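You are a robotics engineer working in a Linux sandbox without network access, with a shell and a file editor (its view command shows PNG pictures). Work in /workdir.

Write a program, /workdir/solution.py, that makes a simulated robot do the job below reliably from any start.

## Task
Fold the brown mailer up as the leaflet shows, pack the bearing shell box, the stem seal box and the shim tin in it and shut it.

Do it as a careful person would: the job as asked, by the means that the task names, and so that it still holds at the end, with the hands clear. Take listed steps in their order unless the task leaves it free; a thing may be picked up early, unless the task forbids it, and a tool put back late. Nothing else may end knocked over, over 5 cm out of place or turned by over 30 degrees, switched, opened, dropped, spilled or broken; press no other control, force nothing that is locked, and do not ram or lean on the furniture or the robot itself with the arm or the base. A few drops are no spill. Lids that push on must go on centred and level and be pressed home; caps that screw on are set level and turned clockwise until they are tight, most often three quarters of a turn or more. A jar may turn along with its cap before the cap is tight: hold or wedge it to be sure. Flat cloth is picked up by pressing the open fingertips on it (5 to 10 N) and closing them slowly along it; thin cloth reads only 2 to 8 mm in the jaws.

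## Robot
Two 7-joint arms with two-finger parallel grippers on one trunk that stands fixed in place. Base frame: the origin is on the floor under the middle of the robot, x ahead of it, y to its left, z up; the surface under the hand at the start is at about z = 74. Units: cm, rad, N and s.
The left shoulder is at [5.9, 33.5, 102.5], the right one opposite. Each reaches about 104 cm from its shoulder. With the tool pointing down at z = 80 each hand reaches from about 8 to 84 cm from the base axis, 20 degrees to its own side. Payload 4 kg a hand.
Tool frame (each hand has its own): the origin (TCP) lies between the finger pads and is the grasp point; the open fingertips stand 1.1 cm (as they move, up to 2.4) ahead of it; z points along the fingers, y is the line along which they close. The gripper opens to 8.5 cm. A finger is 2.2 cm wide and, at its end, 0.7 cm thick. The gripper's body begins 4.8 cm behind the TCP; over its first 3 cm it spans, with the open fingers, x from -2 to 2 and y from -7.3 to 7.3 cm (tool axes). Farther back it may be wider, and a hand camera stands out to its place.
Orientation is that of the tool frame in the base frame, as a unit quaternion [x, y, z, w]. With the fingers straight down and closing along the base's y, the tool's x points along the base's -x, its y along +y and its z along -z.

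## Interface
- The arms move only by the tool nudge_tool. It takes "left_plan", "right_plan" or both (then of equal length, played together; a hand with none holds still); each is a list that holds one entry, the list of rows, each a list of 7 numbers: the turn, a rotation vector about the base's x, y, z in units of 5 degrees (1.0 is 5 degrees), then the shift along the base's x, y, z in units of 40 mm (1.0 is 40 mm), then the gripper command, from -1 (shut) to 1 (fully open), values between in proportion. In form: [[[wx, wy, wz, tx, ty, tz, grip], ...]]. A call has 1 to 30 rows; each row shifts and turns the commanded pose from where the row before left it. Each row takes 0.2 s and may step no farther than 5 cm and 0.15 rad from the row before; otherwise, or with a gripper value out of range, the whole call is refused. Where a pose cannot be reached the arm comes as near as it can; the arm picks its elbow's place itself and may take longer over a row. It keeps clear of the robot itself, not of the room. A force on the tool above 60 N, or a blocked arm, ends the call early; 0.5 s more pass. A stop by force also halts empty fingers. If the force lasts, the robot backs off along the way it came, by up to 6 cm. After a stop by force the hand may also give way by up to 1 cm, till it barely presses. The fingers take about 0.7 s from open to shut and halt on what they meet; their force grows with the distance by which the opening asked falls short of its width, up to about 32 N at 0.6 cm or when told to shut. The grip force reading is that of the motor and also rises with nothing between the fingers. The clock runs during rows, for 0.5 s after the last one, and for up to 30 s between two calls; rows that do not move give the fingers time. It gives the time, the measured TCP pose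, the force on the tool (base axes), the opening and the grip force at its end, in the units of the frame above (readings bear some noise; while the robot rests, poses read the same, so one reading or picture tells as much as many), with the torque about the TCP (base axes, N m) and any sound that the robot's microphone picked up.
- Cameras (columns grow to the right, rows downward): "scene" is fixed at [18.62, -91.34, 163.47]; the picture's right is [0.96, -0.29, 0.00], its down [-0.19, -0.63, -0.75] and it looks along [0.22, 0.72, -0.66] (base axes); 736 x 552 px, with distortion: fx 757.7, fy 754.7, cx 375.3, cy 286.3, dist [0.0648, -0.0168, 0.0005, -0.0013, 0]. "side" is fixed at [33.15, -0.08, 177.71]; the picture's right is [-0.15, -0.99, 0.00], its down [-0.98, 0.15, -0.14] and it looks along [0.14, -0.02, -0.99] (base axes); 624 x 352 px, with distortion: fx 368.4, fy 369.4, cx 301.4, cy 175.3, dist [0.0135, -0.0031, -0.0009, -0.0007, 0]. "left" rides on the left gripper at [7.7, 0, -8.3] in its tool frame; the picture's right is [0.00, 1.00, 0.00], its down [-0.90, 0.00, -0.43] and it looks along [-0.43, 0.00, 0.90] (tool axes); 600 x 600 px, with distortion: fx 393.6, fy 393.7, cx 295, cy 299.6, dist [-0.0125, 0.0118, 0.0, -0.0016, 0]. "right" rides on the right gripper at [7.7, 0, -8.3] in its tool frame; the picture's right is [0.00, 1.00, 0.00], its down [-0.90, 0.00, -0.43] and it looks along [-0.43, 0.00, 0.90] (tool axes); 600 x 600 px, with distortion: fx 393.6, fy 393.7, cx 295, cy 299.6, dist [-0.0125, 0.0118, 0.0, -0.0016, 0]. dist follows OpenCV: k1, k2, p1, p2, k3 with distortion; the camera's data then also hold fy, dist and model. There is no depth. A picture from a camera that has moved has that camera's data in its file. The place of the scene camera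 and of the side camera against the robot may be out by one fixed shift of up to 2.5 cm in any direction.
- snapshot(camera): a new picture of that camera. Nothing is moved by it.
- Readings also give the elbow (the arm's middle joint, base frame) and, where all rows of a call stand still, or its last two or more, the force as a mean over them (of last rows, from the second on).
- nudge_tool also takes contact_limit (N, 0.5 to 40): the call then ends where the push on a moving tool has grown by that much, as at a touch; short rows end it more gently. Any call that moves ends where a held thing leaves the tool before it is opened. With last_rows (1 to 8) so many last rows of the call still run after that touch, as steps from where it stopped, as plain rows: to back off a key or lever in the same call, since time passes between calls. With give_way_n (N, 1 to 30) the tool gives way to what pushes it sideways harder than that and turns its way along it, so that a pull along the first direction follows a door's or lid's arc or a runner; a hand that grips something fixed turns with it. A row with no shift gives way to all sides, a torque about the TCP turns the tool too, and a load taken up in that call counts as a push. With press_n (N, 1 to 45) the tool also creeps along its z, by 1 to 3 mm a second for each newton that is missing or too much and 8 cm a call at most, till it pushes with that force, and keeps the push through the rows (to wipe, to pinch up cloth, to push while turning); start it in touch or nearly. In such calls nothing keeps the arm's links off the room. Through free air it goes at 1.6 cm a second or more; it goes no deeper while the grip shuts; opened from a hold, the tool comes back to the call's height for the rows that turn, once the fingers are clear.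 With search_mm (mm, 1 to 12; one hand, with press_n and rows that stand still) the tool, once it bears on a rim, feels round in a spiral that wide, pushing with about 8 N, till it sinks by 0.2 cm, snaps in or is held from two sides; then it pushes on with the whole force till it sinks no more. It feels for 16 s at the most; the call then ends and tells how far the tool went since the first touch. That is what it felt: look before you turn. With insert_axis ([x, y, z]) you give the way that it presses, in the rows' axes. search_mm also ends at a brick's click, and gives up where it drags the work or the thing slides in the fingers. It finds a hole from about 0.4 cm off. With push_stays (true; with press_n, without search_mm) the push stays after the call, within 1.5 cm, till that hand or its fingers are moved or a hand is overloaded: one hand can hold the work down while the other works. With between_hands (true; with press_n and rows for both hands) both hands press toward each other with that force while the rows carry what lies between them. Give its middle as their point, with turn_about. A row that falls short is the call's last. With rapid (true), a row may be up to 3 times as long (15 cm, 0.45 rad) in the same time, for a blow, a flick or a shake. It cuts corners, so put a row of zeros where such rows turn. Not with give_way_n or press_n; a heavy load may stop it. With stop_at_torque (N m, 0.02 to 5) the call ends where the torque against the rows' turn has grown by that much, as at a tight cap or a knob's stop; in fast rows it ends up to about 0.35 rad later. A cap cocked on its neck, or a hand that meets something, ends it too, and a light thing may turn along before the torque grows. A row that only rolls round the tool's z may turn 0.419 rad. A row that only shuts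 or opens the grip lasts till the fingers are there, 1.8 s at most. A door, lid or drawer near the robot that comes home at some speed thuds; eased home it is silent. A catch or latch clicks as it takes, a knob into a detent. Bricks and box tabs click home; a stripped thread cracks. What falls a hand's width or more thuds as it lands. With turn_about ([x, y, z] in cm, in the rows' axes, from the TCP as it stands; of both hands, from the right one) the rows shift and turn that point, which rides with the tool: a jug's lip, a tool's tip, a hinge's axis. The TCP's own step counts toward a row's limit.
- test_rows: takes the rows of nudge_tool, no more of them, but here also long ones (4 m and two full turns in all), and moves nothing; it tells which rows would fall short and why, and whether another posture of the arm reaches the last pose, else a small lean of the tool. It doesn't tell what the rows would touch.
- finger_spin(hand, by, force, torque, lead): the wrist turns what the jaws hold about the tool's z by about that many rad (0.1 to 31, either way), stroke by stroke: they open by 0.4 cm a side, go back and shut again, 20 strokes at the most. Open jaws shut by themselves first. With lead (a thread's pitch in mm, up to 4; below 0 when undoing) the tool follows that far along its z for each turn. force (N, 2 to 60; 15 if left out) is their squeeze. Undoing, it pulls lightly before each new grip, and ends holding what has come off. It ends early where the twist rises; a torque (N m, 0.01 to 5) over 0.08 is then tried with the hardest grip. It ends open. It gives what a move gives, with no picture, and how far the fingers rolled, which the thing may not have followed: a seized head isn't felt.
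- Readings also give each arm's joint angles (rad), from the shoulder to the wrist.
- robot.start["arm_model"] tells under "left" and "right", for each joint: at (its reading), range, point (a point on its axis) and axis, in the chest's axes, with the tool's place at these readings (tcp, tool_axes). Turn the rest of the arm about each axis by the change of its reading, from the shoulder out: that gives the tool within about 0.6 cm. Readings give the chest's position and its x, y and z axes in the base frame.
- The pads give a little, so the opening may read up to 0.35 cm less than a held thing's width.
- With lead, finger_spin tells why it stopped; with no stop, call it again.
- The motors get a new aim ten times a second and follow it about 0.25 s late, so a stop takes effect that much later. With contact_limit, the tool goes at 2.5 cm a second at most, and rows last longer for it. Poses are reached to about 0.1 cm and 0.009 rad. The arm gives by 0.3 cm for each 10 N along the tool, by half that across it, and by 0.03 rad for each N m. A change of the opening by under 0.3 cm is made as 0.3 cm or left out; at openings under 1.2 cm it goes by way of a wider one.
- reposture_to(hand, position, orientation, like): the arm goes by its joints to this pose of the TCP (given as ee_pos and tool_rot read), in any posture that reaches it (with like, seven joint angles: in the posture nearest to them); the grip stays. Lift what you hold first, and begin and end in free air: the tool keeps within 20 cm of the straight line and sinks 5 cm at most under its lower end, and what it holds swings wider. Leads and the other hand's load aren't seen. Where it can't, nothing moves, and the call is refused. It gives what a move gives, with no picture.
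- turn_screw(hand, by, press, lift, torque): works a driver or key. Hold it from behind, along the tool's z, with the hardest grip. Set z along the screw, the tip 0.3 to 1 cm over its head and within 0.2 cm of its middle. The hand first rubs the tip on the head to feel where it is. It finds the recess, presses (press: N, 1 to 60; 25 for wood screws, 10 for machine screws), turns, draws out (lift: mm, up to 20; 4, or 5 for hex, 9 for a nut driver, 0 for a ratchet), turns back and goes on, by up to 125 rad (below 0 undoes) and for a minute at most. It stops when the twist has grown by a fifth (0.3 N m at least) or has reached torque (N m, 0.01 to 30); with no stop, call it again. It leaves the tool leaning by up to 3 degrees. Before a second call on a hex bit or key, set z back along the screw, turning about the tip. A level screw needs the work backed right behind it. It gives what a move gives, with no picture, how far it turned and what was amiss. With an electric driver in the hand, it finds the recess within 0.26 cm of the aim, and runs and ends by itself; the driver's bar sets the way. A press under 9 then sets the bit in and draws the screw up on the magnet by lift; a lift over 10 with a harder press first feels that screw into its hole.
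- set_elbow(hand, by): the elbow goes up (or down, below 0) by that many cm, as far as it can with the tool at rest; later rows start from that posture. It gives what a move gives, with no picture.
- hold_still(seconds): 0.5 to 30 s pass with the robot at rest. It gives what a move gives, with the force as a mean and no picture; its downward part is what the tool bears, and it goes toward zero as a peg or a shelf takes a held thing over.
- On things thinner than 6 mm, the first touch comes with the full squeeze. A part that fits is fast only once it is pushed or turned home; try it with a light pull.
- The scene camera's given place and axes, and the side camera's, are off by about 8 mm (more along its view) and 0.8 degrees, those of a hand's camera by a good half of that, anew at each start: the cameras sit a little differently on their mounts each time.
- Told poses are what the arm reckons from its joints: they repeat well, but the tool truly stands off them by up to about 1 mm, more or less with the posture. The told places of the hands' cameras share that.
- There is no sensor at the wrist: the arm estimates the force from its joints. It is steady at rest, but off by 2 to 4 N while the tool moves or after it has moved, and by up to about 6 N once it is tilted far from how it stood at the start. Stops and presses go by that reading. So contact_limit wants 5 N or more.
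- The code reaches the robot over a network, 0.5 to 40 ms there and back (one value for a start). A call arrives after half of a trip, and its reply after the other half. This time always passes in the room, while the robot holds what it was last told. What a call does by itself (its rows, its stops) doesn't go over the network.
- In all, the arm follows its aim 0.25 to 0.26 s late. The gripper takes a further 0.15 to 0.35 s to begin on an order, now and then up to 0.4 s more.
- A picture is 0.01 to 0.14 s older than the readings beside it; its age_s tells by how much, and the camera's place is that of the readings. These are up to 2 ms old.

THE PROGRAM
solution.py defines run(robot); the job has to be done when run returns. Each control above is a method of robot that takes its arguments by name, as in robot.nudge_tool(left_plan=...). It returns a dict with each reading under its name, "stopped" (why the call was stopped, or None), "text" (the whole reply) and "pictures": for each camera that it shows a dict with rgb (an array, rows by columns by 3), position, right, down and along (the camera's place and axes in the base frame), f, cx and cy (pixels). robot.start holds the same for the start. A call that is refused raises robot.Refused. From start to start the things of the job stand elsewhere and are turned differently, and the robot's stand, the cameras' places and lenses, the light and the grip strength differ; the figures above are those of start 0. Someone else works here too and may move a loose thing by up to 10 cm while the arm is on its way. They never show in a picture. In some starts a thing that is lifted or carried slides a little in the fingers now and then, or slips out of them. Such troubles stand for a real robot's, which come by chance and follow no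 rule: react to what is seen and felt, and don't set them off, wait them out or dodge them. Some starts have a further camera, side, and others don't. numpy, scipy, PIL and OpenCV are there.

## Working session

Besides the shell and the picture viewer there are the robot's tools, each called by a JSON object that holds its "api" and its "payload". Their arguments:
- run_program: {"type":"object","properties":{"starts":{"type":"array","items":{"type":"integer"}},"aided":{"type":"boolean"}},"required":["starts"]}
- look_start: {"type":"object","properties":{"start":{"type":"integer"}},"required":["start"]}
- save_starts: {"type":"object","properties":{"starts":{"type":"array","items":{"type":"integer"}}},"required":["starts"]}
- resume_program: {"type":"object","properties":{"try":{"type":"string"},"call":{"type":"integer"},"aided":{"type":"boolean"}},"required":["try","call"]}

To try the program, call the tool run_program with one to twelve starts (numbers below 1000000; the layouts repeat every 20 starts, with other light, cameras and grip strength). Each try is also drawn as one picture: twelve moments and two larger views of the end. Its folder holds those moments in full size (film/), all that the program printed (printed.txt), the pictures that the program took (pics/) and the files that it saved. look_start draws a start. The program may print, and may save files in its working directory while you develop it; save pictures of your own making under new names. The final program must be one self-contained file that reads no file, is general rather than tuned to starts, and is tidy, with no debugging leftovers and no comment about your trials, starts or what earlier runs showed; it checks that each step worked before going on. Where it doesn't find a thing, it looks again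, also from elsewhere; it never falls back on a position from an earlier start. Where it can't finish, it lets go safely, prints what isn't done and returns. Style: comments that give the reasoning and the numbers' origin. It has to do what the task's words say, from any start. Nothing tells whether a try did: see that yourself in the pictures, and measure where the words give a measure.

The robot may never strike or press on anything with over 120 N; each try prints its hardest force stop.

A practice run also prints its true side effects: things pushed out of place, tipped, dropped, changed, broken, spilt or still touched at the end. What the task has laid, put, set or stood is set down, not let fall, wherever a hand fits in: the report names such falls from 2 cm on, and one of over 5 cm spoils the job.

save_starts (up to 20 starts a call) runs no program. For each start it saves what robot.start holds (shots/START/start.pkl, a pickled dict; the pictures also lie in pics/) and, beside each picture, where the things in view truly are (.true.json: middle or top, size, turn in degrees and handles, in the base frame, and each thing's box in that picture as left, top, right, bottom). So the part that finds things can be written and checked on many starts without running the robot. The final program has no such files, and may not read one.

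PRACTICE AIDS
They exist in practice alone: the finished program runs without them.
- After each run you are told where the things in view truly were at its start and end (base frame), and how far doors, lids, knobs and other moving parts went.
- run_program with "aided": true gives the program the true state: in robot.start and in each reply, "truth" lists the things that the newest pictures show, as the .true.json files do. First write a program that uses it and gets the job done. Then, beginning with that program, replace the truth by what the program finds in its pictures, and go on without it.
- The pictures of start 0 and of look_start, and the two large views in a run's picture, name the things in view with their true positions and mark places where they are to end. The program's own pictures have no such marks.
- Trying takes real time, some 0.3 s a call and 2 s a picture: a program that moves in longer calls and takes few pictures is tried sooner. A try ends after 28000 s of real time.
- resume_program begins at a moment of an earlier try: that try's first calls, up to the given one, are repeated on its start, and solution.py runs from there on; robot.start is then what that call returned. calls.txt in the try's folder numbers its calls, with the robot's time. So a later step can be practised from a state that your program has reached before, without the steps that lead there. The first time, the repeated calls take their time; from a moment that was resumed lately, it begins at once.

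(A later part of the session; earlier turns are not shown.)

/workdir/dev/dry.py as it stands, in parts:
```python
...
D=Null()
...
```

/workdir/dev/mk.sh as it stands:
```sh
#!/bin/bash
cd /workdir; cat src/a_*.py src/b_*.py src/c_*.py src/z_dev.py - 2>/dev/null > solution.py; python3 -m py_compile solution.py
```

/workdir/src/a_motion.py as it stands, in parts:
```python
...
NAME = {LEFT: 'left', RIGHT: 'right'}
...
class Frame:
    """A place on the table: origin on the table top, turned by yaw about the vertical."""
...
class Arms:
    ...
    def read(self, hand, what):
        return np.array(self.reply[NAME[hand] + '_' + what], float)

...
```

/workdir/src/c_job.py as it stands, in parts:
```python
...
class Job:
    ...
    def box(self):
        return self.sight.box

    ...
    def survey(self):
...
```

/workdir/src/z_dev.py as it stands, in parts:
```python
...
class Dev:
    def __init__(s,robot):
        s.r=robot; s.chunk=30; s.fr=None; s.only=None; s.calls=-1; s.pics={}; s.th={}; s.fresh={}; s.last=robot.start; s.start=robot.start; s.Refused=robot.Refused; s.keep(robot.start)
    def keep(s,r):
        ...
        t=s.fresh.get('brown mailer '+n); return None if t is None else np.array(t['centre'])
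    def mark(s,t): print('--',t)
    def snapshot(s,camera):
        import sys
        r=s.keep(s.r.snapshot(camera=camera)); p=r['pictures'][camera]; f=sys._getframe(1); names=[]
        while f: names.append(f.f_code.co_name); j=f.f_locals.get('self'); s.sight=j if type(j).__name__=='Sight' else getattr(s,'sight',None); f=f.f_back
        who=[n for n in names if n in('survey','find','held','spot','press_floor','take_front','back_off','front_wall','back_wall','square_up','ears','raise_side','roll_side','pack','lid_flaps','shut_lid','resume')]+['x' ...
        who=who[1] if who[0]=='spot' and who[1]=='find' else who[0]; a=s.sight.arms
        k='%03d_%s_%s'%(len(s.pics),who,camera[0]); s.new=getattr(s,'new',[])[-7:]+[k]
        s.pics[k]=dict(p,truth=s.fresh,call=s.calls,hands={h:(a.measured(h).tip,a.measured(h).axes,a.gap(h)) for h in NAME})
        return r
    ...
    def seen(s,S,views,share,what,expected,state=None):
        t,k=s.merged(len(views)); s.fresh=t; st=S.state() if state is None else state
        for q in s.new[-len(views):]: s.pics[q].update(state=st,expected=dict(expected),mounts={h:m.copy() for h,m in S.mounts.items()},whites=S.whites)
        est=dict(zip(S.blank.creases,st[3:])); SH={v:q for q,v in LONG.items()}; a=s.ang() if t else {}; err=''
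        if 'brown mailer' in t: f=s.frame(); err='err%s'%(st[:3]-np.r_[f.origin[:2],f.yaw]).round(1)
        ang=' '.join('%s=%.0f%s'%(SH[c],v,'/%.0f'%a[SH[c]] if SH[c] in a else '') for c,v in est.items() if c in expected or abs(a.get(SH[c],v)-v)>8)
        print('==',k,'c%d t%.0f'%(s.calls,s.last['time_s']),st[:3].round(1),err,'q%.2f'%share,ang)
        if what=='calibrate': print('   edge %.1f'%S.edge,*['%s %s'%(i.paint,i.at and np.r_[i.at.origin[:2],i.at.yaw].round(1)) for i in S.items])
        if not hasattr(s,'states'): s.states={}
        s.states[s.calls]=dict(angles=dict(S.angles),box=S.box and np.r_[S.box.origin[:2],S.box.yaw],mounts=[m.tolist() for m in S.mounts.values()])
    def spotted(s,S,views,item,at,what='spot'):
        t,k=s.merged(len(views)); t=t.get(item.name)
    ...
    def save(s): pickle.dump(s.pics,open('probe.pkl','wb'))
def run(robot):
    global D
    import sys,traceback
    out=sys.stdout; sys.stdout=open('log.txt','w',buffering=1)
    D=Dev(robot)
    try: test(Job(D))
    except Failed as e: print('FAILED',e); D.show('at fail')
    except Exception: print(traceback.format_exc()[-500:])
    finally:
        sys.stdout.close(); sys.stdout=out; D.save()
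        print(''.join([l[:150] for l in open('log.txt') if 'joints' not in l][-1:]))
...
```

```bash
cd /workdir; sed -n 420,446p src/b_sight.py; sed -n 1,330p src/c_job.py
```

```text
        paint = cv2.blur(paint, (5, 5)) * cv2.erode(self.top, np.ones((3, 3)))
        if item.at:
            paint *= np.interp(np.linalg.norm(CELLS - item.at.origin, axis=2), (12, 30), (1, .2))
        around = CELLS.reshape(-1, 3)[paint.argmax()]
        at = item.fit(views, around + CARD * Z * self.inside(around)) if paint.max() > .08 else None
        item.at = at or item.at
        return at is not None

    def inside(self, point):
        return bool((abs(self.box.local(point)[:2]) < (HALF_X, HALF_Y)).all())

    def bare_spots(self):
        """Places with 6 cm of bare table around them, well short of the leaflet behind the blank."""
        return CELLS[(cv2.erode(self.bare, np.ones((13, 13))) > 0) & (CELLS[..., 0] < self.box.origin[0] + 25)]

    def spot(self, item, *hands):
        views = [self.view(hand) for hand in hands]
        found = self.locate(item, views)
        D.spotted(self, views, item, item.at if found else None)
        return found

    def held(self, item, hand, expected):
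        """Where the thing really is that should be at this place between the fingers."""
        views = [self.view(hand)]
        at = item.fit(views, expected.origin)
        D.spotted(self, views, item, at, 'held')
        return at or expected


def way(angle):
    """The direction in the x-z plane at this angle above +x."""
    return vec(cos(angle), 0, sin(angle))


def distance_to(p, x_range, half_y):
    return np.hypot(max(x_range[0] - p[0], p[0] - x_range[1], 0), max(abs(p[1]) - half_y, 0))


def bearing(hand, point):
    out = from_shoulder(hand, point)
    return np.degrees(np.arctan2(out[1], out[0]))


def front_hold(y, lean, angle):
    """The fingers on both faces of the front wall, which stands at this angle, down to half its height."""
    return pose(-HALF_X, y, 3.5, 90, 0, lean).turned(vec(-HALF_X, 0, CARD / 2), Y, angle - 90)


def on_back_ear(tilt, angle):
    """The pinch on the left back ear while the blank is tipped about its right edge by tilt and the
    back wall stands at angle. The ear's own crease is bent so that the hand keeps off the table."""
    along, camera = -vec(sin(25), cos(25), 0), vec(cos(25), -sin(25), 0)
    grasp = Pose((9.8, 11.7, CARD / 2), np.c_[camera, np.cross(along, camera), along])
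    flex = np.interp(angle, (0, 50, 90, 120, 155), (0, 15, 0, -10, -36))
    return (grasp.turned(vec(0, 10, CARD / 2), X, flex).turned(vec(HALF_X, 0, CARD / 2), Y, -angle)
            .turned(vec(0, -25, 0), X, tilt))


def on_side_wall(slant, wall, roll, lean=0.0, outer=None, out=4.0):
    """One finger touches the inner wall, out cm from its crease, when the outer wall stands at wall and
    the two creases of its top add up to roll. The other finger is opened to y = outer."""
    def across(angle):
        return vec(0, cos(angle), sin(angle))

    axes, normal = attitude(0, -slant, lean), across(wall + roll - 90)
    point = vec(slant / 8 - 1.6, HALF_Y, CARD / 2) + WALL * across(wall) + TOP * across(wall + roll / 2)
    point += out * across(wall + roll)
    finger = touching(point, normal, axes)
    if wall + roll > 180:
        finger = Pose(point + normal * CARD / 2 + 1.1 * sin(slant) * Z, axes)
    gap = 0 if outer is None else outer - finger.tip[1]
    return finger.shifted(gap / 2 * Y).backed(-shortening(gap)).opened(gap)


class Hold:
    """A way to take a thing: the width between the jaws and the hand's pose in the thing's frame."""

    def __init__(self, frame, width, lean, offset):
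        self.frame, self.width = frame, width
        far = lean < -20
        self.pose = pose(-offset, 0, .9 if far else .35, 0, lean, gap=min(width + 2.4, OPEN))
        self.pose = self.pose.backed(-shortening(width) * far)

    def at(self, frame=None, height=0.0):
        return (frame or self.frame)(self.pose).shifted(height * Z)


class Job:
    def __init__(self, robot):
        self.arms = Arms(robot)
        self.sight = Sight(robot, self.arms)
        self.items = self.sight.items
        self.goal = self.station = self.back_hand = self.flat_route = self.route = self.holder = None
        self.latched, self.astray = set(), None

    @property
    def box(self):
        return self.sight.box

    @property
    def angles(self):
        return self.sight.angles

    # ---------------------------------------------------------------- looking and planning

    def rest(self, hand):
        x, y = self.box.origin[:2]
        return pose(max(x - 7, 36), y + 20 * hand, TABLE + 27, 0, 0, 22 * hand)

    def clear(self, *hands):
        self.arms.move({hand: [self.rest(hand)] for hand in hands or NAME})

    def look(self, *hands, **expected):
        """Finds the mailer from the hands' rest places or, failing that, from farther ahead."""
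        hands = hands or tuple(NAME)
        self.clear(*hands)
        if not self.sight.follow(hands, expected):
            self.look_ahead(*hands, **expected)

    def look_ahead(self, *hands, **expected):
        self.arms.move({hand: [self.rest(hand).shifted(12 * X)] for hand in hands})
        seen = self.sight.follow(hands, expected)
        self.clear(*hands)
        if not seen:
            raise Failed('the mailer does not look as it should')

    def lookouts(self):
        """Brings both hands to where they see the near and then the far half of the table."""
        y = self.box.origin[1] if self.box else 0
        for p in (pose(36, 22, TABLE + 28, 0, 5), pose(56, 28, TABLE + 28, 0, -20)):
            self.arms.move({hand: [p.mirrored(hand).shifted(y * Y)] for hand in NAME})
            yield

    def survey(self):
        arms, sight = self.arms, self.sight
        for hand in NAME:
            arms.unwind(hand, pose(46, 24 * hand, TABLE + 28))
        for _ in range(3):
            for _ in self.lookouts():
                sight.gather()
            sight.find_blank()
            middle = Frame(*self.box.origin[:2], 0)
            arms.move({hand: [middle(pose(0, 17, 22, 90), hand)] for hand in NAME})
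            sight.gather()
            self.clear()
            sight.gather()
            if sight.calibrate() and all(item.at for item in self.items):
                return self.plan()
        raise Failed('the blank or one of the three things was not found')

    def find(self, item):
        """Looks for a thing that is not where it was, with both hands and from several places."""
        self.clear()
        found = self.sight.spot(item, *NAME) or any(self.sight.spot(item, *NAME) for _ in self.lookouts())
        self.clear()
        if not found:
            raise Failed('the %s is nowhere to be seen' % item.name)

    def overhang_missing(self):
        return self.box.point((-HALF_X - WALL, 4 * np.sign(self.box.yaw), 0))[0] - (self.sight.edge - 2.2)

    def plan(self):
        x, y, yaw = *self.box.origin[:2], self.box.yaw
        dragged = x - max(self.overhang_missing(), 0)
        path = [on_back_ear(20, 0).backed(9).shifted(8 * Z)] + [on_back_ear(0, a) for a in range(50, 156, 15)]
        options = []
        for hand in NAME:
            for turned in hand * np.arange(-4, 36, 2):
                for along in (dragged, x + 2):
                    reach = [stretch(hand, Frame(along, y, turned)(p, hand)) for p in path]
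                    miss = max(32 - min(reach), max(reach) - 70, 0)
                    options.append((10 * miss + abs(turned - yaw) + along - dragged, hand, along, turned))
        _, self.back_hand, along, turned = min(options)
        self.station = Frame(along, y, turned)
        self.goal = Frame(max(45, self.sight.edge + 9), np.clip(y, -8, 2), 0)
        marks = vec(x, y, yaw), vec(dragged, y, yaw), vec(along, y, turned)
        self.flat_route = [Frame(*p) for a, b in zip(marks, marks[1:]) for p in np.linspace(a, b, 6)]
        self.route = [Frame(*p) for drift in (vec(0, 0, 3 * self.back_hand), vec(-2, 0, -9 * self.back_hand))
                      for p in np.linspace(marks[2] + drift, vec(*self.goal.origin[:2], 0), 6)]
        print('plan', marks, self.goal.origin, self.back_hand, min(options)[0])  #D

    # ---------------------------------------------------------------- the three things

    def hand_for(self, point):
        return LEFT if point[1] > self.box.origin[1] else RIGHT

    def holds(self, item, hand, far=False):
        """The ways in which the hand can take the item, the least turn of the wrist first."""
        (x, y, _), ahead = item.at.origin, bearing(hand, item.at.origin)
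        if far:
            sides = [(t, w) for t, w in ((0, item.size[1]), (90, item.size[0])) if w < OPEN - 1]
            turns = [(0 if item.round else (item.at.yaw + t - ahead + 90) % 180 - 90, w) for t, w in sides]
            holds = [Hold(Frame(x, y, ahead + t), w, -35, 0) for t, w in sorted(turns, key=lambda t: abs(t[0]))]
        else:
            turns = (20, 90, 160) if item.round else [(hand * (item.at.yaw - ahead) + 5) % 180 - 5]
            holds = [Hold(Frame(x, y, ahead + hand * t), item.size[1], item.lean, item.offset) for t in turns]
        return [h for h in holds if all(28 < stretch(hand, h.at(height=z)) < 71.5 for z in (0, 6))]

    def above(self, hand, p):
        while stretch(hand, p) > 70:
            p = p.shifted(-turn(Z, bearing(hand, p.tip)) @ X)
        return p

    def pick(self, item, far=False):
        arms, hand = self.arms, self.hand_for(item.at.origin)
        height, self.astray = 17, item
        for _ in range(8):
            holds = self.holds(item, hand, far)
            if not holds:
                break
            before = item.at
            arms.go(hand, self.above(hand, holds[0].at(height=height)))
            if not self.sight.spot(item, hand):
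                break
            if height > 6 or np.linalg.norm(item.at.origin - before.origin) > .8:
                height = 6
                continue
            hold = holds[0]
            twist = 0 if item.round else (item.at.yaw - before.yaw + 90) % 180 - 90
            hold.frame = Frame(*item.at.origin[:2], hold.frame.yaw + twist)
            arms.go(hand, hold.at(height=5), hold.at(height=2))
            if not arms.go(hand, hold.at(), step=.5, contact_limit=8) and arms.take(hand, hold.width):
                print('  picked', item.name, arms.gap(hand))  #D
                return hand, hold
            arms.grip(hand, hold.pose.gap)
            arms.go(hand, arms.aim[hand].shifted(5 * Z))
            height = 17
        raise Failed('could not take the ' + item.name)

    def carry(self, hand, *poses):
        self.arms.go(hand, *[p.opened(SHUT) for p in poses], step=2.5, swing=6)

    def set_down(self, hand, hold, at, room):
        arms = self.arms
        self.carry(hand, hold.at(at, 2))
        touch = arms.go(hand, hold.at(at, -.1).opened(SHUT), step=.4, contact_limit=8)
        print('  set', touch, arms.aim[hand].tip - hold.at(at).tip, arms.gap(hand))  #D
        arms.grip(hand, min(hold.width + room, OPEN))

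    def room_at(self, item, point):
        room = min([distance_to(f.local(point), (-6.3, 6.3), 25) for f in self.flat_route + self.route] +
                   [distance_to(f.local(point), (-13.1, 31.4), 15.8) + 1 for f in self.flat_route] +
                   [distance_to(f.local(point), (-7, 8), 15.8) for f in self.route] + [99]) - item.radius
        return min(room - 1, distance_to(self.goal.local(point), (6, 8), 15.3) - 13.5)

    def make_room(self, item):
        if self.astray is item:
            self.find(item)
        hand = self.hand_for(item.at.origin)
        far = not self.holds(item, hand)
        if self.room_at(item, item.at.origin) > 0 and not far or self.sight.inside(item.at.origin):
            return
        spots = []
        for point in self.sight.bare_spots():
            reach = np.linalg.norm(from_shoulder(hand, point)[:2])
            apart = min(np.linalg.norm(point - i.at.origin) for i in self.items if i is not item)
            if self.hand_for(point) == hand and 38 + 14 * far < reach < 66 and apart > 10:
                room = self.room_at(item, point)
                spots.append((min(room, 1.5) - .02 * np.linalg.norm(point - item.at.origin), *point[:2]))
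        if not spots:
            return
        _, x, y = max(spots)
        print('park', item.name, item.at.origin, '->', x, y, self.room_at(item, vec(x, y, TABLE)))  #D
        to = Frame(x, y, bearing(hand, vec(x, y, TABLE)) + 20 * hand * (not far))
        hand, hold = self.pick(item, far)
        self.carry(hand, hold.at(height=2.8), hold.at(to, 2.8))
        self.set_down(hand, hold, to, 2.4)
        self.arms.go(hand, hold.at(to, 3), self.above(hand, hold.at(to, 12)))
        item.at = to
        if not self.sight.spot(item, hand):
            raise Failed('the %s is not where it was put' % item.name)
        self.astray = None
        self.clear(hand)

    def pack(self, item):
        self.make_room(item)
        if self.sight.inside(item.at.origin):
            return
        arms, box = self.arms, self.box
        hand, hold = self.pick(item)
        x, y = item.slot
        if not y:
            y = np.mean([i.slot[1] - np.sign(i.slot[1]) * i.size[1] / 2 for i in self.items if i is not item])
        first = np.clip(y, -2, 2)

        def place(along, aside, yaw, z=TABLE):
            return Frame(*self.box.point((along, aside, 0))[:2], yaw, z)

        start = box.local(hold.frame.origin)
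        path = [hold.at(height=2.8)]
        if start[0] > 0:
            path += [hold.at(place(along, max(hand * start[1], 27) * hand, hold.frame.yaw), 2.8) for along in (start[0], -2)]
        beside = place(-2, 19 * hand, box.yaw, TABLE + 2.8)
        self.carry(hand, *path, hold.at(beside))
        self.look(-hand)
        slid = beside.local(self.sight.held(item, hand, beside).origin)[0]
        print('  slid %.2f' % slid)  #D
        if abs(slid) > .5:
            hold.pose = hold.pose.shifted(-np.clip(slid, -2, 2) * X)
        box = self.box
        inside = place(x, first, box.yaw, TABLE + CARD)
        self.carry(hand, hold.at(place(-2, 16 * hand, box.yaw), 9.5), hold.at(inside, 9.2))
        self.set_down(hand, hold, inside, .7)
        if y != first:
            out = np.sign(y)

            def pushing(to, gap):
                p = pose(x, to - out * hold.width / 2, 1, 0, item.lean, 0, gap)
                p = p.turned(p.tip, p.axes[:, 0], -20 * out)
                return box(p.shifted(out * gap / 2 * p.axes[:, 1]).backed(-shortening(gap)))

            arms.go(hand, pushing(first + .7 * out, hold.width + .7), step=.5, swing=3)
            arms.go(hand, pushing(y, 4.5), pushing(y - .4 * out, 4.5), step=.4)
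        arms.go(hand, arms.aim[hand].shifted(10 * Z))
        item.at = place(x, y, box.yaw, TABLE + CARD)
        seen = self.sight.spot(item, hand)
        self.look()
        if not seen:
            self.find(item)
        item.slot = self.box.local(item.at.origin)[:2]
        print('  in box', item.name, item.slot, item.at.yaw - self.box.yaw)  #D

    # ---------------------------------------------------------------- holding the mailer

    def pinch_front(self, hand, y, lean, now, angle):
        arms, box = self.arms, self.box
        hold = front_hold(y, lean, now).opened(4.5)
        over = hold.backed(5)
        arms.go(hand, box(over.shifted(vec(-5, 0, 6)), hand), box(over, hand))
        if arms.go(hand, box(hold, hand), step=.5, contact_limit=10) or not arms.take(hand, CARD):
            raise Failed('the fingers missed the front wall')
        hold = front_hold(y, lean, angle)
        arms.go(hand, box(hold, hand), swing=3)
        self.holder = hand, arms.aim[hand]
        return hold

    def take_front(self, hand, y, lean, angle=None, to=None):
        """Pinches the front wall, sets it to angle and slides the mailer to the place asked."""
        arms, box, now = self.arms, self.box, np.clip(self.angles['front'], 78, 89)
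        angle = angle or now
        hold = self.pinch_front(hand, y, lean, now, angle)
        if to and (np.linalg.norm(to.origin - box.origin) > 1 or abs(to.yaw - box.yaw) > 2):
            lifted = hold.shifted(.4 * Z)
            arms.go(hand, box(lifted, hand), to(lifted, hand), to(hold, hand), step=1, swing=3)
            self.sight.box = box = to
            self.holder = hand, arms.aim[hand]
        self.angles['front'] = angle
        self.look(-hand)
        seen = self.box.local(box.origin)
        if abs(seen[0]) > .8 or abs(seen[1]) > 2 or abs(self.box.yaw - box.yaw) > 3:
            raise Failed('the mailer is not where the fingers should have brought it')
        self.sight.box = Frame(*box.point((0, -seen[1], 0))[:2], box.yaw)
        return front_hold(y + hand * seen[1], lean, angle)

    def let_go(self, hand):
        self.holder = None
        self.arms.grip(hand, 4)
```

```bash
cd /workdir; sed -n 330,680p src/c_job.py
```

```text
        self.arms.grip(hand, 4)
        over = self.arms.aim[hand].backed(5)
        self.arms.go(hand, over, over.shifted(self.box.rot @ vec(-5, 0, 6)), self.rest(hand))

    def press_floor(self, hand, hold, newtons):
        """Puts the fingertips on the floor's far half and looks whether the blank is still there."""
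        arms, box = self.arms, self.box
        arms.go(hand, box(hold.backed(12), hand), box(hold.backed(.4), hand))
        arms.press(hand, newtons)
        self.look(-hand)
        if np.linalg.norm(self.box.origin - box.origin) > 1.5:
            raise Failed('the blank has been moved')

    # ---------------------------------------------------------------- folding

    def front_wall(self):
        arms = self.arms
        # The end of the wall that is nearer to the table's edge is lifted.
        end = 4 * np.sign(self.box.yaw)
        hand = LEFT if self.box.origin[1] < 0 else RIGHT
        holder = -hand
        lean = -20
        axes = attitude(90, lean)
        up, face = -axes[:, 2], vec(cos(lean), 0, -sin(lean))
        hinge = vec(-HALF_X, end * hand, CARD / 2)

        def pushing(angle, inside=0.0):
            along, outward = way(180 - angle), way(270 - angle)
            if angle < 90 + lean:
                p = Pose(hinge + WALL * along + .15 * outward - 2 * up + (inside - 1.35) * face, axes)
            else:
                p = touching(hinge + 5.2 * along, outward, axes)
            return self.box(p, hand)

        hold = pose(4, 2 - end * hand, CARD, 90, 10)
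        for _ in range(5):
            need = self.overhang_missing()
            if need < .4:
                break
            self.press_floor(holder, hold, 12)
            arms.go(holder, arms.aim[holder].shifted(-X * min(2 * need, 8)), step=.7, press_n=12)
            arms.go(holder, arms.aim[holder].backed(8))
            self.look()
        self.press_floor(holder, hold, 24)
        arms.go(hand, pushing(0, -.8).backed(14), pushing(0, -.8).backed(3.5))
        if arms.go(hand, pushing(0, -.8), step=.5, contact_limit=8):
            raise Failed('the fingers did not get past the edge of the front wall')
        arms.go(hand, pushing(0, .3), step=.3)
        arms.go(hand, *[pushing(a, .3) for a in (5, 10, 15, 20, 30, 40, 50, 60, *range(70, 146, 15))], pushing(148), step=.8)
        arms.wait(5)
        D.show('held', self.box)
        arms.go(hand, *[pushing(a) for a in (130, 110, 90, 75)], step=1.5)
        arms.move({h: [arms.aim[h].backed(14)] for h in NAME})
        self.clear(holder)
        self.look(front=81)

    def back_wall(self):
        arms, hand = self.arms, self.back_hand
        holder = -hand
        hold = self.take_front(holder, 3, 0, to=self.station)
        box = self.box

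        def holding(tilt):
            return box(hold.turned(vec(0, 25, 0), X, -tilt), holder)

        def turning(tilt, angle):
            return box(on_back_ear(tilt, angle), hand)

        arms.go(holder, *[holding(t) for t in (5, 10, 15, 20)], step=1, swing=2.5)
        start = turning(20, 0).opened(5)
        arms.go(hand, start.backed(9).shifted(8 * Z), start.backed(7), start)
        if not arms.take(hand, CARD):
            raise Failed('the fingers missed the back ear')
        path = np.linspace((20, 0), (0, 50), 11)[1:]
        arms.move({hand: [turning(*p) for p in path], holder: [holding(p[0]) for p in path]}, step=1, swing=3)
        self.let_go(holder)
        arms.go(hand, *[turning(0, a) for a in (*range(60, 121, 10), 128, 136, 143, 150, 155)], step=1, swing=4)
        arms.wait(5)
        D.show('held', box)
        back = [turning(0, 120).turned(box.point((HALF_X, 0, CARD / 2)), box.rot @ Y, a) for a in (15, 30, 33)]
        arms.go(hand, *[turning(0, a) for a in (145, 135, 120)], *back, step=1, swing=4)
        arms.grip(hand, 3)
        arms.go(hand, arms.aim[hand].backed(7), arms.aim[hand].backed(10).shifted(8 * Z))
        self.look(front=81, back=86, **{side('back ear', hand): -15})

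    def square_up(self):
        hand = LEFT if self.box.origin[1] < 0 else RIGHT
        self.take_front(hand, 4, 8, to=self.goal)
        self.let_go(hand)
        self.look(front=81)

    def ears(self, hand):
        arms = self.arms
        self.take_front(-hand, 5, 15, 86, self.goal)
        box = self.box
        for end in (1, -1):
            up, inward = vec(end * cos(85), 0, sin(85)), vec(-end * sin(85), 0, cos(85))
            hinge = vec(end * HALF_X, 10, CARD / 2) + 3.2 * up

            def pushing(angle):
                part = np.clip(angle / 90, 0, 1)
                axes = attitude(0, -15 * part, 55 - 15 * part) if end > 0 else attitude(0, 0, 15)
                along, outward = cos(angle) * Y + sin(angle) * inward, sin(angle) * Y - cos(angle) * inward
                return box(touching(hinge + 4 * along, outward, axes), hand)

            start = pushing(-40).shifted(box.rot @ (2.5 * X)) if end > 0 else pushing(-25)
            arms.go(hand, start.backed(8).shifted(6 * Z), start.backed(6), start)
            arms.go(hand, *[pushing(a) for a in (*range(-15, 151, 15), 156)], step=1.2)
            arms.wait(4.5)
            D.show('deep', box)
            arms.go(hand, *[pushing(a) for a in (135, 120, 100, 80, 65)], pushing(65).backed(9), step=1.5)
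            if end > 0:
                arms.go(hand, box(pose(-2, 24, 14, 0, 0, 25), hand))
        self.clear(hand)
        self.let_go(-hand)
        self.look_ahead(*NAME, front=81, back=78, **{side('front ear', hand): 84, side('back ear', hand): 84})

    def raise_side(self, hand):
        arms, holder = self.arms, -hand
        hold = self.take_front(holder, 5, 15, 89, self.goal)
        box = self.box

        def holding(tilt):
            return box(hold.turned(vec(0, HALF_Y + CARD / 2, 0), X, -tilt), holder)

        arms.go(holder, holding(9.5), holding(19), step=1, swing=2.5)
        path = [box(on_side_wall(5, *p), hand) for p in ((22, 14, 62), (45, 24, 46), (65, 32, 35), (85, 40, 30))]
        under = path[0]
        arms.go(hand, under.shifted(box.rot @ vec(0, 12 * hand, 8)), under.shifted(box.rot @ vec(0, 9 * hand, 0)), under)
        arms.go(holder, holding(9.5), holding(0), step=1, swing=2.5)
        arms.go(hand, *path[1:], step=1.2)
        arms.wait(2)
        arms.go(hand, path[2], path[1], path[1].backed(8), self.rest(hand), step=2)
        self.let_go(holder)
        self.look(front=82, **{side('outer', hand): 45, side('top', hand): 7})

    def right_back_wall(self, hand):
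        arms, box, axes = self.arms, self.box, attitude(0, 15, 50)

        def pushing(angle):
            return box(touching(vec(HALF_X, 7.5, CARD / 2) + 5.3 * way(angle), way(angle - 90), axes), hand)

        arms.go(hand, pushing(55).backed(22), pushing(55))
        arms.go(hand, pushing(70), pushing(80), pushing(93), step=.6)
        arms.wait(7)
        arms.go(hand, pushing(65), pushing(65).backed(22), step=2)

    def roll_side(self, hand):
        arms, holder = self.arms, -hand
        self.take_front(holder, 5, 15, 88, self.goal)
        box = self.box
        if not self.latched:
            self.right_back_wall(hand)
        D.show('hold', box)

        def pushing(wall, roll, lean=0, *more):
            return box(on_side_wall(25 - lean / 2, wall, roll, lean, *more), hand)

        arms.go(hand, pushing(35, 15, 40).backed(8), pushing(35, 15, 40))
        arms.go(hand, pushing(50, 24, 35), pushing(65, 32, 28), pushing(80, 42, 10), pushing(85, 58), step=1)
        arms.go(hand, *[pushing(85, 58, 0, y) for y in np.linspace(9.3, 12.6, 7)])
        arms.go(hand, pushing(86, 76, 0, 12.5), pushing(86, 94, 0, 12.4), pushing(86, 112, 0, 12.1), step=.4)
        arms.heard = ''
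        arms.go(hand, *[pushing(87, r, 0, y) for r, y in np.linspace((116, 11.9), (132, 11.1), 6)],
                *[pushing(89, r, 0, y, d) for r, y, d in np.linspace((135, 11.05, 4.2), (158, 10.7, 6), 8)])
        D.show('158', box)
        self.latch(hand)
        arms.grip(hand, 3)
        arms.go(hand, arms.aim[hand].backed(9), self.rest(hand))
        self.let_go(holder)
        rolled = {side(part, hand): 90 for part in ('outer', 'top', 'inner', 'front ear', 'back ear')}
        if hand in self.latched:
            self.angles.update(rolled, front=89, back=88)
        self.look(**{} if hand in self.latched else rolled)

    def latch(self, hand):
        arms, box = self.arms, self.box

        def clamping(z, gap=SHUT, y=10.05):
            return box(pose(1.5, y, z, 0, -25, 0, gap), hand)

        arms.go(hand, *[clamping(2, gap, y) for gap, y in np.linspace((2.4, 9.2), (0, 10.05), 5)], *[clamping(2)] * 4)
        D.show('%.2f' % arms.gap(hand), box)
        def bear_down(gap, z, newtons):
            while z > -.3 and arms.read(hand, 'ft_force')[2] < newtons:
                z -= .2
                arms.go(hand, clamping(z, gap))
            return z

        for _ in range(6):
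            arms.grip(hand, 1.4)
            arms.go(hand, clamping(1.2, 1.4), step=.2)
            low = bear_down(1.4, 1.2, 22)
            D.show('palm %.2f %.1f %s' % (arms.gap(hand), low, box.local(arms.measured(hand).tip)), box)
            if 'click' in arms.heard:
                self.latched.add(hand)
                break
            light = (low + 1.2) / 2
            arms.go(hand, clamping(light, 1.4), *[clamping(light)] * 5)
            low = bear_down(SHUT, light, 26)
            D.show('shut %.2f %.1f %s' % (arms.gap(hand), low, box.local(arms.measured(hand).tip)), box)
        arms.grip(hand, 1.4)
        arms.go(hand, clamping(2, 1.4), clamping(2, 2.4))

    def flap(self, hand, deep=115):
        arms, box = self.arms, self.box
        crease = vec(HALF_X + .2, 0, 19.02)
        grasp = Pose(crease + (0, 6, 3), attitude(270, 0, 90))

        def folded(angle):
            return box(grasp.turned(crease, Y, -angle), hand)

        start = folded(0).opened(5)
        arms.go(hand, box(pose(0, 26, 26, 180, 0, 45), hand), start.backed(12), start)
        if not arms.take(hand, CARD):
            raise Failed('the fingers missed the tuck flap')
        arms.go(hand, *[folded(a) for a in np.linspace(0, deep, 13)[1:]], swing=5)
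        arms.wait(4)
        arms.go(hand, *[folded(a) for a in np.linspace(deep, .6 * deep, 6)[1:]], swing=5)
        arms.grip(hand, 3)
        arms.go(hand, arms.aim[hand].backed(12).opened(SHUT))

    def wing(self, hand, deep=159):
        arms, box = self.arms, self.box
        axes = attitude(90, 0, 65)

        def pushing(angle, stop=None):
            along, outward = vec(-sin(angle), cos(angle), 0), vec(cos(angle), sin(angle), 0)
            return box(astride(vec(HALF_X, 9.2, 12.5) + 4 * along, outward, axes, X, stop), hand)

        arms.go(hand, pushing(-20).backed(10), pushing(-20))
        arms.go(hand, *[pushing(a) for a in (0, 15, 30, 45, 60, 75, 88)], step=1)
        arms.go(hand, *[pushing(88, x) for x in np.linspace(2.5, 7, 6)])
        arms.go(hand, *[pushing(a, x) for a, x in np.linspace((92, 7), (deep, 6.4), 12)], step=.4)
        D.show('deep', box)
        arms.wait(4)
        arms.go(hand, *[pushing(a, x) for a, x in np.linspace((deep, 6.4), (80, 7), 6)], pushing(80, 7).backed(10).opened(SHUT))
        self.clear(hand)

    def lid_flaps(self, hand):
        self.take_front(-hand, 3, 5, 89, self.goal)
        if self.angles['flap'] < 50:
            self.flap(hand)
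        self.wing(hand)
        self.let_go(-hand)
        self.look(flap=65, **{side('wing', hand): 90})

    def shut_lid(self):
        arms, box = self.arms, self.box
        hand = LEFT if box.origin[1] > 0 else RIGHT
        holder = -hand
        hinge = vec(HALF_X, 0, CARD / 2 + WALL)

        def between(near, far):
            span = far - near
            gap = np.linalg.norm(span)
            p = pose(*(near + far) / 2, 90, -np.degrees(np.arctan2(span[2], span[0])), gap=gap)
            return box(p.backed(-shortening(gap)), hand)

        def on_flap(lid, flap, down):
            return hinge + 11.95 * way(90 + lid) + down * way(90 + lid + flap) + CARD / 2 * way(lid + flap)

        def on_lid(lid):
            return hinge + np.interp(lid, (10, 55), (10.9, 7.65)) * way(90 + lid) + CARD / 2 * way(lid)

        stop = box(touching(vec(HALF_X + .1, 3, 5), X, attitude(0, 12, 63)), holder)
        arms.go(holder, stop.backed(20).shifted(box.rot @ vec(1, 0, 3)), stop.shifted(box.rot @ X), stop)
        near, far = on_flap(10, 84, 4.2), on_lid(10)
        wide = between(near, far + 2.5 * X)
        arms.go(hand, *[wide.shifted(box.rot @ vec(2.8, y * hand, z)) for y, z in ((20, 7), (0, 7), (0, 3))])
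        arms.go(hand, wide.shifted(box.rot @ vec(2.5, 0, 1)), wide, step=.7)
        arms.go(hand, *[between(near, p) for p in np.linspace(far + 2.5 * X, far, 6)])
        D.show('caught', box)
        for part in (((22, 86, 4.2), (35, 88, 4.2)), ((45, 93, 4.2), (51, 104, 4.2)), ((57, 113, 4.2), (64, 110, 3.8)),
                     ((70, 106, 3.1), (75, 102, 2.2))):
            arms.go(hand, *[between(on_flap(*p), on_lid(p[0])) for p in part], step=.5)
            D.show('%d g%.2f/%.2f' % (part[-1][0], arms.gap(hand), arms.aim[hand].gap), box)
            if arms.gap(hand) > arms.aim[hand].gap + .3:
                arms.wait(1)
            if arms.gap(hand) > arms.aim[hand].gap + .6:
                raise Failed('wedged')
        arms.go(hand, *[between(on_lid(75) - g * way(15), on_lid(75)) for g in np.linspace(4.5, 8, 6)])
        arms.go(hand, *[between(on_lid(lid) - 8 * way(15), on_lid(lid)) for lid in (80, 86, 90, 92)], step=.5)
        arms.wait(6)
        D.show('held', box)
        arms.move({h: [arms.aim[h].backed(14)] for h in NAME})
        self.look(lid=89, flap=90)

    # ---------------------------------------------------------------- the whole job

    def back_off(self):
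        """Lets go of everything, the hand that holds the mailer last, and clears the hands."""
        arms = self.arms
        holder, level = self.holder or (RIGHT, None)
        for hand in (-holder, holder):
            arms.aim[hand] = arms.measured(hand, arms.aim[hand].gap)
            width = arms.holding.pop(hand, 0)
            if width > 1:
                now = arms.aim[hand]
                arms.go(hand, now.shifted((TABLE + .3 - now.tip[2]) * Z), step=.5, contact_limit=8)
            if hand == holder and level and width:
                arms.go(hand, level, step=1, swing=3)
            if arms.gap(hand) > .15:
                arms.grip(hand, min(arms.gap(hand) + (1 if width > 1 else 2.5), OPEN))
            if np.linalg.norm(arms.aim[hand].tip - self.rest(hand).tip) > 2:
                away = self.above(hand, arms.aim[hand].backed(10))
                arms.go(hand, away, self.above(hand, away.shifted(max(TABLE + 20 - away.tip[2], 0) * Z)), step=2)
        self.holder = None
        self.look()

    def attempt(self, what, step, done=lambda: True, tries=3):
        """Does a step, again if it broke off or the pictures afterwards do not show it done."""
        D.mark(what)
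        for _ in range(tries):
            try:
                step()
                if done():
                    return
                print('%s: not done yet' % what)
            except Failed as why:
                print('%s: %s' % (what, why))
                self.back_off()
        raise Failed(what)

    def folded(self, least, *creases):
        return lambda: all(self.angles[crease] > least for crease in creases)

    def do(self):
        self.survey()
        for item in self.items:
            self.attempt('making room', lambda: self.make_room(item))
        self.attempt('the front wall', self.front_wall, self.folded(65, 'front'))
        self.attempt('the back wall', self.back_wall, self.folded(65, 'back'))
        self.attempt('squaring the mailer up', self.square_up)
        for hand in NAME:
            self.attempt(side('ears', hand), lambda: self.ears(hand),
                         self.folded(55, side('front ear', hand), side('back ear', hand)))
        for hand in NAME:
            self.attempt('raising the ' + side('wall', hand), lambda: self.raise_side(hand), self.folded(25, side('outer', hand)))
        for hand in NAME:
            self.attempt('rolling the ' + side('wall', hand), lambda: self.roll_side(hand), lambda: hand in self.latched, tries=1)
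        self.flat_route = self.route = []
        for item in self.items:
            self.attempt('packing the ' + item.name, lambda: self.pack(item), lambda: self.sight.inside(item.at.origin), tries=5)
        for hand in NAME:
            self.attempt(side('wing', hand), lambda: self.lid_flaps(hand), self.folded(75, side('wing', hand)))
        self.attempt('shutting the lid', self.shut_lid, self.folded(80, 'lid'), tries=1)
```

```bash
cd /workdir; python3 - <<'E'
p='src/z_dev.py'; s=open(p).read()
s=s.replace("s.Refused=robot.Refused; s.keep(robot.start)","s.Refused=robot.Refused; s.new=[]; s.sight=None; s.states={}; s.job=None; s.keep(robot.start)")
s=s.replace("else getattr(s,'sight',None); f=f.f_back","else s.sight; f=f.f_back").replace("s.new=getattr(s,'new',[])[-7:]+[k]","s.new=s.new[-7:]+[k]")
s=s.replace("""        if not hasattr(s,'states'): s.states={}
        s.states[s.calls]=dict(angles=dict(S.angles),box=S.box and np.r_[S.box.origin[:2],S.box.yaw],mounts=[m.tolist() for m in S.mounts.values()])
""","")
s=s.replace("""    def mark(s,t): print('--',t)
""","""    def mark(s,t):
        print('--',t,'c%d'%s.calls); s.states[s.calls]=dump(s.job); pickle.dump(s.states,open('states.pkl','wb'))
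""")
s=s.replace("try: test(Job(D))","try: D.job=Job(D); test(D.job)")
s=s.replace("def run(robot):","""def plain(v):
    if isinstance(v,Frame): return ('Frame',*map(float,v.origin[:2]),float(v.yaw),float(v.origin[2]))
    if isinstance(v,Item): return ('Item',v.name)
    if isinstance(v,list): return [plain(x) for x in v]
    return v
def dump(j):
    import copy
    S=j.sight
    return copy.deepcopy(dict(job={k:plain(v) for k,v in vars(j).items() if k not in('arms','sight','items','holder')},
        sight={k:plain(v) for k,v in vars(S).items() if k not in('robot','arms','blank','items','fit','gathered')},
        items=[{k:plain(getattr(i,k)) for k in('at','slot')} for i in j.items],gaps={h:j.arms.aim[h].gap for h in NAME}))
def load(j,d):
    def full(v):
        if isinstance(v,tuple) and v and isinstance(v[0],str): return Frame(*v[1:]) if v[0]=='Frame' else [i for i in j.items if i.name==v[1]][0]
        return [full(x) for x in v] if isinstance(v,list) else v
    for o,k in((j,d['job']),(j.sight,d['sight']),*zip(j.items,d['items'])):
        for n,v in k.items(): setattr(o,n,full(v))
    for h in NAME: j.arms.aim[h].gap=d['gaps'][h]
def resume(j):
    import base64,zlib
    load(j,pickle.loads(zlib.decompress(base64.b85decode(STATE))))
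def run(robot):""")
open(p,'w').write(s)
E
cat > dev/st.py <<'E'
# usage: st.py RUN CALL  -> prints STATE='...'
import sys,pickle,zlib,base64,glob
d=pickle.load(open(glob.glob('/workdir/runs/%s*/states.pkl'%sys.argv[1])[0],'rb'))
print('STATE=%r'%base64.b85encode(zlib.compress(pickle.dumps(d[int(sys.argv[2])]))).decode())
E
dev/mk.sh <<'E'
def test(j):
    j.survey(); D.mark('surveyed')
E
cat dev/log.sh; cat dev/off.py | head -70; cat dev/dry.py | head -80
```

```text
#!/bin/bash
# prints the newest run's log(s) compactly
cd /workdir/runs; n=$(ls | tail -1 | cut -d_ -f1); for d in ${1:-$n}_*; do echo "#### $d"; cut -c1-190 $d/log.txt | sed 's/joints.*call/call/' | awk '/^ +call/{printf " %s %s",$1,$2; next} {printf "\n%s",$0}' | grep -v '^$' | grep -v "${2:-zzzz}"; done
"""offline harness helpers"""
import pickle,glob,sys,time,numpy as np,cv2
from PIL import Image,ImageDraw
exec(open('/workdir/src/a_motion.py').read()); exec(open('/workdir/src/b_sight.py').read())
np.set_printoptions(precision=2,suppress=True,linewidth=200)
TN={'front wall':'front','back wall':'back','lid':'lid','tuck flap':'flap',**{h+' '+a:h+' '+b for h in('left','right') for a,b in(('front ear','front ear'),('back ear','back ear'),('outer wall','outer'),('wall top','top'),('inner wall','inner'),('lid wing','wing'))}}
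def true_pose(t):
    m=t.get('brown mailer')
    if not m: return None
    A=[(0,0)];B=[m['centre'][:2]]
    for n,p in(('front wall',(-HALF_X,0)),('back wall',(HALF_X,0)),('left outer wall',(0,HALF_Y)),('right outer wall',(0,-HALF_Y))):
        q=t.get('brown mailer '+n)
        if q: A.append(p);B.append(q['pivot'][:2])
    for s,h in((1,'left'),(-1,'right')):
        for n in('wall top','inner wall'):
            q=t.get('brown mailer %s %s'%(h,n)); o=t.get('brown mailer %s outer wall'%h)
            if q and o and abs(o['now'])<3 and n=='wall top': A.append((0,s*(HALF_Y+WALL)));B.append(q['pivot'][:2])
    A=np.array(A,float);B=np.array(B,float)
    if len(A)<2: return vec(*B[0],m['yaw']+90)
    a=(A-A.mean(0))@[1,1j];b=(B-B.mean(0))@[1,1j]; r=np.angle((b*a.conj()).sum()); o=B.mean(0)@[1,1j]-np.exp(1j*r)*(A.mean(0)@[1,1j])
    return vec(o.real,o.imag,np.degrees(r))
def true_angles(t): return {TN[k[13:]]:v['now'] for k,v in t.items() if 'now' in v}
def hand_of(k,p): return p['hand'] if 'hand' in p else LEFT if k.endswith('_l') else RIGHT
def mkview(k,p,mounts):
    h=hand_of(k,p)
    if 'hands' in p: own,other=[Pose(*p['hands'][s]) for s in(h,-h)]
    else:
        cam=np.array([p['right'],p['down'],p['along']]).T; ct=np.array([[0,1,0],[-.9026,0,-.4305],[-.4305,0,.9026]]).T
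        ax=cam@ct.T; own=Pose(p['position']-ax@vec(7.7,0,-8.3)+TIP*ax[:,2],ax,p['gap']); other=pose(0,0,300)
    return View(p,mounts[h],own,other)
def draw(view,blank,state,rim=None,S=2):
    im=cv2.resize(np.clip(view.rgb*1.2,0,255).astype('u1'),None,fx=S,fy=S)
    im[cv2.resize(np.isnan(view.tan).astype('u1'),None,fx=S,fy=S)>0,2]=110
    c=view.project(blank.placed(state,blank.corners)[0])
    for q in np.split(c,blank.cuts): cv2.polylines(im,[(((q.mean(1)+.5)*S-.5)*16).astype('i4')],True,(0,255,0),1,cv2.LINE_AA,4)
    if rim is not None:
        for e in rim[3]: cv2.circle(im,tuple((((e+.5)*S-.5)*16).astype(int).tolist()),32,(255,0,0),-1,cv2.LINE_AA,4)
    return im[:480*S][::-1,::-1]
def sheet(ims,c=4,W=2000,out='/workdir/dev/a.png'):
    h,w=ims[0].shape[:2]; c=min(c,len(ims)); R=(len(ims)+c-1)//c; A=np.zeros((R*h,c*w,3),'u1')
    for i,m in enumerate(ims): A[i//c*h:i//c*h+h,i%c*w:i%c*w+w]=m
    im=Image.fromarray(A); im.thumbnail((W,W)); im.save(out)
def white_of(views):
    px=np.vstack([v.rgb[:340:4,::4].reshape(-1,3) for v in views])
    ok=(px[:,1]>np.percentile(px[:,1],45))&(abs(np.log(px[:,0]/px[:,2]))<.33)
    return np.median(px[ok],0)
class Replay(Sight):
    def __init__(s,d): Sight.__init__(s,None,None); s.d=d; s.cur={}
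    def snapshot(s,h): return mkview(s.cur[h],s.d[s.cur[h]],s.mounts)
def events(d):
    ev={}
    for k,p in d.items(): ev.setdefault(k[:3],{})[hand_of(k,p)]=k
    return list(ev.values())
def surveyed(run):
    d=pickle.load(open(run+'/probe.pkl','rb')); S=Replay(d); ev=events(d)
    for i,e in enumerate(ev[:4]):
        S.cur=e; S.gather()
        if i==1: S.find_blank()
    S.calibrate(); return d,S,ev[4:]
SH={'front':'F','back':'B','lid':'Lid','flap':'T',**{h+' '+v:h[0]+k for h in ('left','right') for k,v in (('fe','front ear'),('be','back ear'),('o','outer'),('t','top'),('i','inner'),('w','wing'))}}
class Expect:
    """what the job would pass as expected, from the caller's name"""
    def __init__(s): s.n={}; s.last=None
    def __call__(s,k,p):
        who=k[4:-2]; n=s.n[who]=s.n.get(who,-1)+1; prev=s.last; s.last=who; e=p['expected']
        if who=='front_wall': return {'front':81} if e['front']==81 else {}
        if who=='take_front': return {'front':float(e['front'])}
        if who=='back_wall': return {'back':86}
        if who=='square_up': return {'front':81}
        if who=='ears':
# kinematic dry run: ideal world, reports reach problems
import sys; sys.path.insert(0,'/workdir/dev')
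import common, kin
src=''.join(open('/workdir/src/'+f).read() for f in ('a_motion.py','b_sight.py','c_job.py','z_dev.py')).replace('print(','(lambda *a,**k:0)(')
exec(src)
class Null:
    chunk=30
    def __getattr__(s,n): return lambda *a,**k: True
D=Null()
def who():
    f=sys._getframe(); n=[]
    while f: n.append(f.f_code.co_name); f=f.f_back
    return '/'.join(x for x in n[::-1] if x in vars(Job) and x not in('do',))
class Fake:
    def __init__(s,st):
        s.start=st; s.r=dict(st); s.r['text']=''; s.r['stopped']=None; s.bad={}; s.arm={h:kin.Arm(h) for h in('left','right')}; s.t=0
    def nudge_tool(s,**k):
        for h in ('left','right'):
            if h+'_plan' not in k: continue
            p=np.array(s.r[h+'_ee_pos'],float); R=Rotation.from_quat(s.r[h+'_tool_rot']).as_matrix()
            for row in k[h+'_plan'][0]:
                row=np.array(row); assert np.linalg.norm(row[3:6])*4<=5.001 and np.radians(np.linalg.norm(row[:3])*5)<=.1501 and abs(row[6])<=1,(who(),row)
                p=p+row[3:6]*4; R=Rotation.from_rotvec(np.radians(row[:3]*5)).as_matrix()@R
                st=stretch(1 if h=='left' else -1,Pose(p+TIP*R[:,2],R))
                if not 27<st<72.5:
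                    o=s.bad.get((who(),h),50); s.bad[who(),h]=round(st if abs(st-50)>abs(o-50) else o,1)
            s.r[h+'_ee_pos']=p; s.r[h+'_tool_rot']=Rotation.from_matrix(R).as_quat()
        s.t+=.5+.2*len(k.get('left_plan',k.get('right_plan'))[0])
        s.r['text']='heard: click'; return dict(s.r)
    def hold_still(s,seconds): s.t+=seconds; return dict(s.r)
    def reposture_to(s,hand,position,orientation,like): s.r[hand+'_ee_pos']=position; s.r[hand+'_tool_rot']=orientation; return dict(s.r)
def gap(s,h):
    f=sys._getframe(1)
    while f:
        if f.f_code.co_name in('pick','carry'): return f.f_locals['hold'].width if 'hold' in f.f_locals else 0
        if f.f_code.co_name=='take': return f.f_locals['width']
        if f.f_code.co_name=='roll_side': return .92
        if f.f_code.co_name=='shut_lid': return s.aim[h].gap
        f=f.f_back
    return .29
Arms.gap=gap; Arms.check_holds=lambda s:0
for n in map(int,sys.argv[1:] or range(20)):
    th=common.truth(n); x,y,a=common.frame(th); r=Fake(common.start(n)); j=Job(r); s=j.sight; s.box=Frame(x,y,a); parks=[]
    for i in j.items: i.at=Frame(*th[i.name]['centre'][:2],th[i.name]['yaw'])
    def follow(hands,e):
        s.angles.update(e)
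        if who().endswith('front_wall/look') and not e: s.box=Frame(s.box.origin[0]-j.overhang_missing(),s.box.origin[1],s.box.yaw)
        if who().endswith('back_wall/look'): s.box=Frame(s.box.origin[0]-2,s.box.origin[1],s.box.yaw-7*j.back_hand)
    s.follow=follow
    mr=j.make_room
    def make_room(i):
        b=i.at; mr(i); parks.append('%s%s%.0f'%(i.name[1],'>' if i.at is not b else ' ',j.room_at(i,i.at.origin)))
    j.make_room=make_room
    try: j.do()
    except Failed as e: print('FAIL',who(),e)
    print(n,'t%.0f'%r.t,'st(%.0f,%.0f)'%(j.station.origin[0]-x,j.station.yaw-a),parks,r.bad)
```

{"api": "run_program", "payload": {"starts": [100], "aided": true}}

```text
start 100: the program ran to its end; ended at 15 s after 14 calls; force stops 0; side effects: none; picture: runs/077_start100/film.png
truly, at the start (base frame, cm): brown mailer middle [40.8, 1.9, 74.1], turned -105.0 degrees; bearing shell box middle [54.2, -35.5, 74.8], turned 176.0 degrees; brown mailer inside top [41.2, 1.8, 74.3], turned -105.0 degrees; stem seal box middle [51.6, 41.5, 74.8], turned 164.0 degrees; shim tin middle [65.1, -21.5, 74.8], turned -136.0 degrees; brown mailer right lid wing middle [56.3, -14.3, 74.1], turned to 0.0 degrees (shut 90.0, open 0.0); brown mailer right back ear middle [46.7, -12.8, 74.1], turned to 0.0 degrees (shut 90.0, open 0.0); brown mailer left outer wall middle [44.3, 15.3, 74.1], turned to 0.0 degrees (shut 90.0, open 0.0); brown mailer left wall top middle [45.2, 18.9, 74.1], turned to 0.0 degrees (shut 90.0, open 0.0); brown mailer left inner wall middle [46.1, 22.5, 74.1], turned to 0.0 degrees (shut 90.0, open 0.0); brown mailer left front ear middle [34.8, 16.6, 74.1], turned to -0.0 degrees (shut 90.0, open 0.0); brown mailer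 right wall top middle [36.4, -15.1, 74.1], turned to 0.0 degrees (shut 90.0, open 0.0); brown mailer right outer wall middle [37.3, -11.4, 74.1], turned to 0.0 degrees (shut 90.0, open 0.0); brown mailer right inner wall middle [35.4, -18.7, 74.1], turned to 0.0 degrees (shut 90.0, open 0.0); brown mailer left back ear middle [53.2, 11.9, 74.1], turned to 0.0 degrees (shut 90.0, open 0.0); brown mailer lid middle [59.2, -2.9, 74.1], turned to -0.0 degrees (shut 90.0, open 0.0)
truly, at the end (base frame, cm): brown mailer middle [40.8, 1.9, 74.1], turned -105.0 degrees; bearing shell box middle [54.2, -35.5, 74.8], turned 176.0 degrees; brown mailer inside top [41.2, 1.8, 74.3], turned -105.0 degrees; stem seal box middle [51.6, 41.5, 74.8], turned 164.0 degrees; shim tin middle [65.1, -21.5, 74.8], turned -136.0 degrees; brown mailer right inner wall middle [35.4, -18.7, 74.1], turned to 0.0 degrees (shut 90.0, open 0.0); brown mailer right wall top middle [36.4, -15.1, 74.1], turned to 0.0 degrees (shut 90.0, open 0.0); brown mailer left front ear middle [34.8, 16.6, 74.1], turned to -0.0 degrees (shut 90.0, open 0.0); brown mailer right outer wall middle [37.3, -11.4, 74.1], turned to 0.0 degrees (shut 90.0, open 0.0); brown mailer left wall top middle [45.2, 18.9, 74.1], turned to 0.0 degrees (shut 90.0, open 0.0); brown mailer left inner wall middle [46.1, 22.5, 74.1], turned to 0.0 degrees (shut 90.0, open 0.0); brown mailer left outer wall middle [44.3, 15.3, 74.1], turned to 0.0 degrees (shut 90.0, open 0.0); brown mailer right back ear middle [46.7, -12.8, 74.1], turned to 0.0 degrees (shut 90.0, open 0.0); brown mailer right front ear middle [28.4, -8.1, 74.1], turned to -0.0 degrees (shut 90.0, open 0.0); brown mailer front wall middle [31.5, 4.3, 74.1], turned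 to 0.0 degrees (shut 90.0, open 0.0); brown mailer left back ear middle [53.2, 11.9, 74.1], turned to 0.0 degrees (shut 90.0, open 0.0)
truly, parts that move: brown mailer right lid wing turns from 90 (shut) to 0 (open) degrees: 0 at the start, 0 to 0 on the way, 0 at the end; brown mailer right back ear turns from 90 (shut) to 0 (open) degrees: 0 at the start, 0 to 0 on the way, 0 at the end; brown mailer left outer wall turns from 90 (shut) to 0 (open) degrees: 0 at the start, 0 to 0 on the way, 0 at the end; brown mailer left wall top turns from 90 (shut) to 0 (open) degrees: 0 at the start, 0 to 0 on the way, 0 at the end; brown mailer left inner wall turns from 90 (shut) to 0 (open) degrees: 0 at the start, 0 to 0 on the way, 0 at the end; brown mailer left front ear turns from 90 (shut) to 0 (open) degrees: -0 at the start, -0 to -0 on the way, -0 at the end; brown mailer right wall top turns from 90 (shut) to 0 (open) degrees: 0 at the start, 0 to 0 on the way, 0 at the end; brown mailer right outer wall turns from 90 (shut) to 0 (open) degrees: 0 at the start, 0 to 0 on the way, 0 at the end
-- surveyed c14
```

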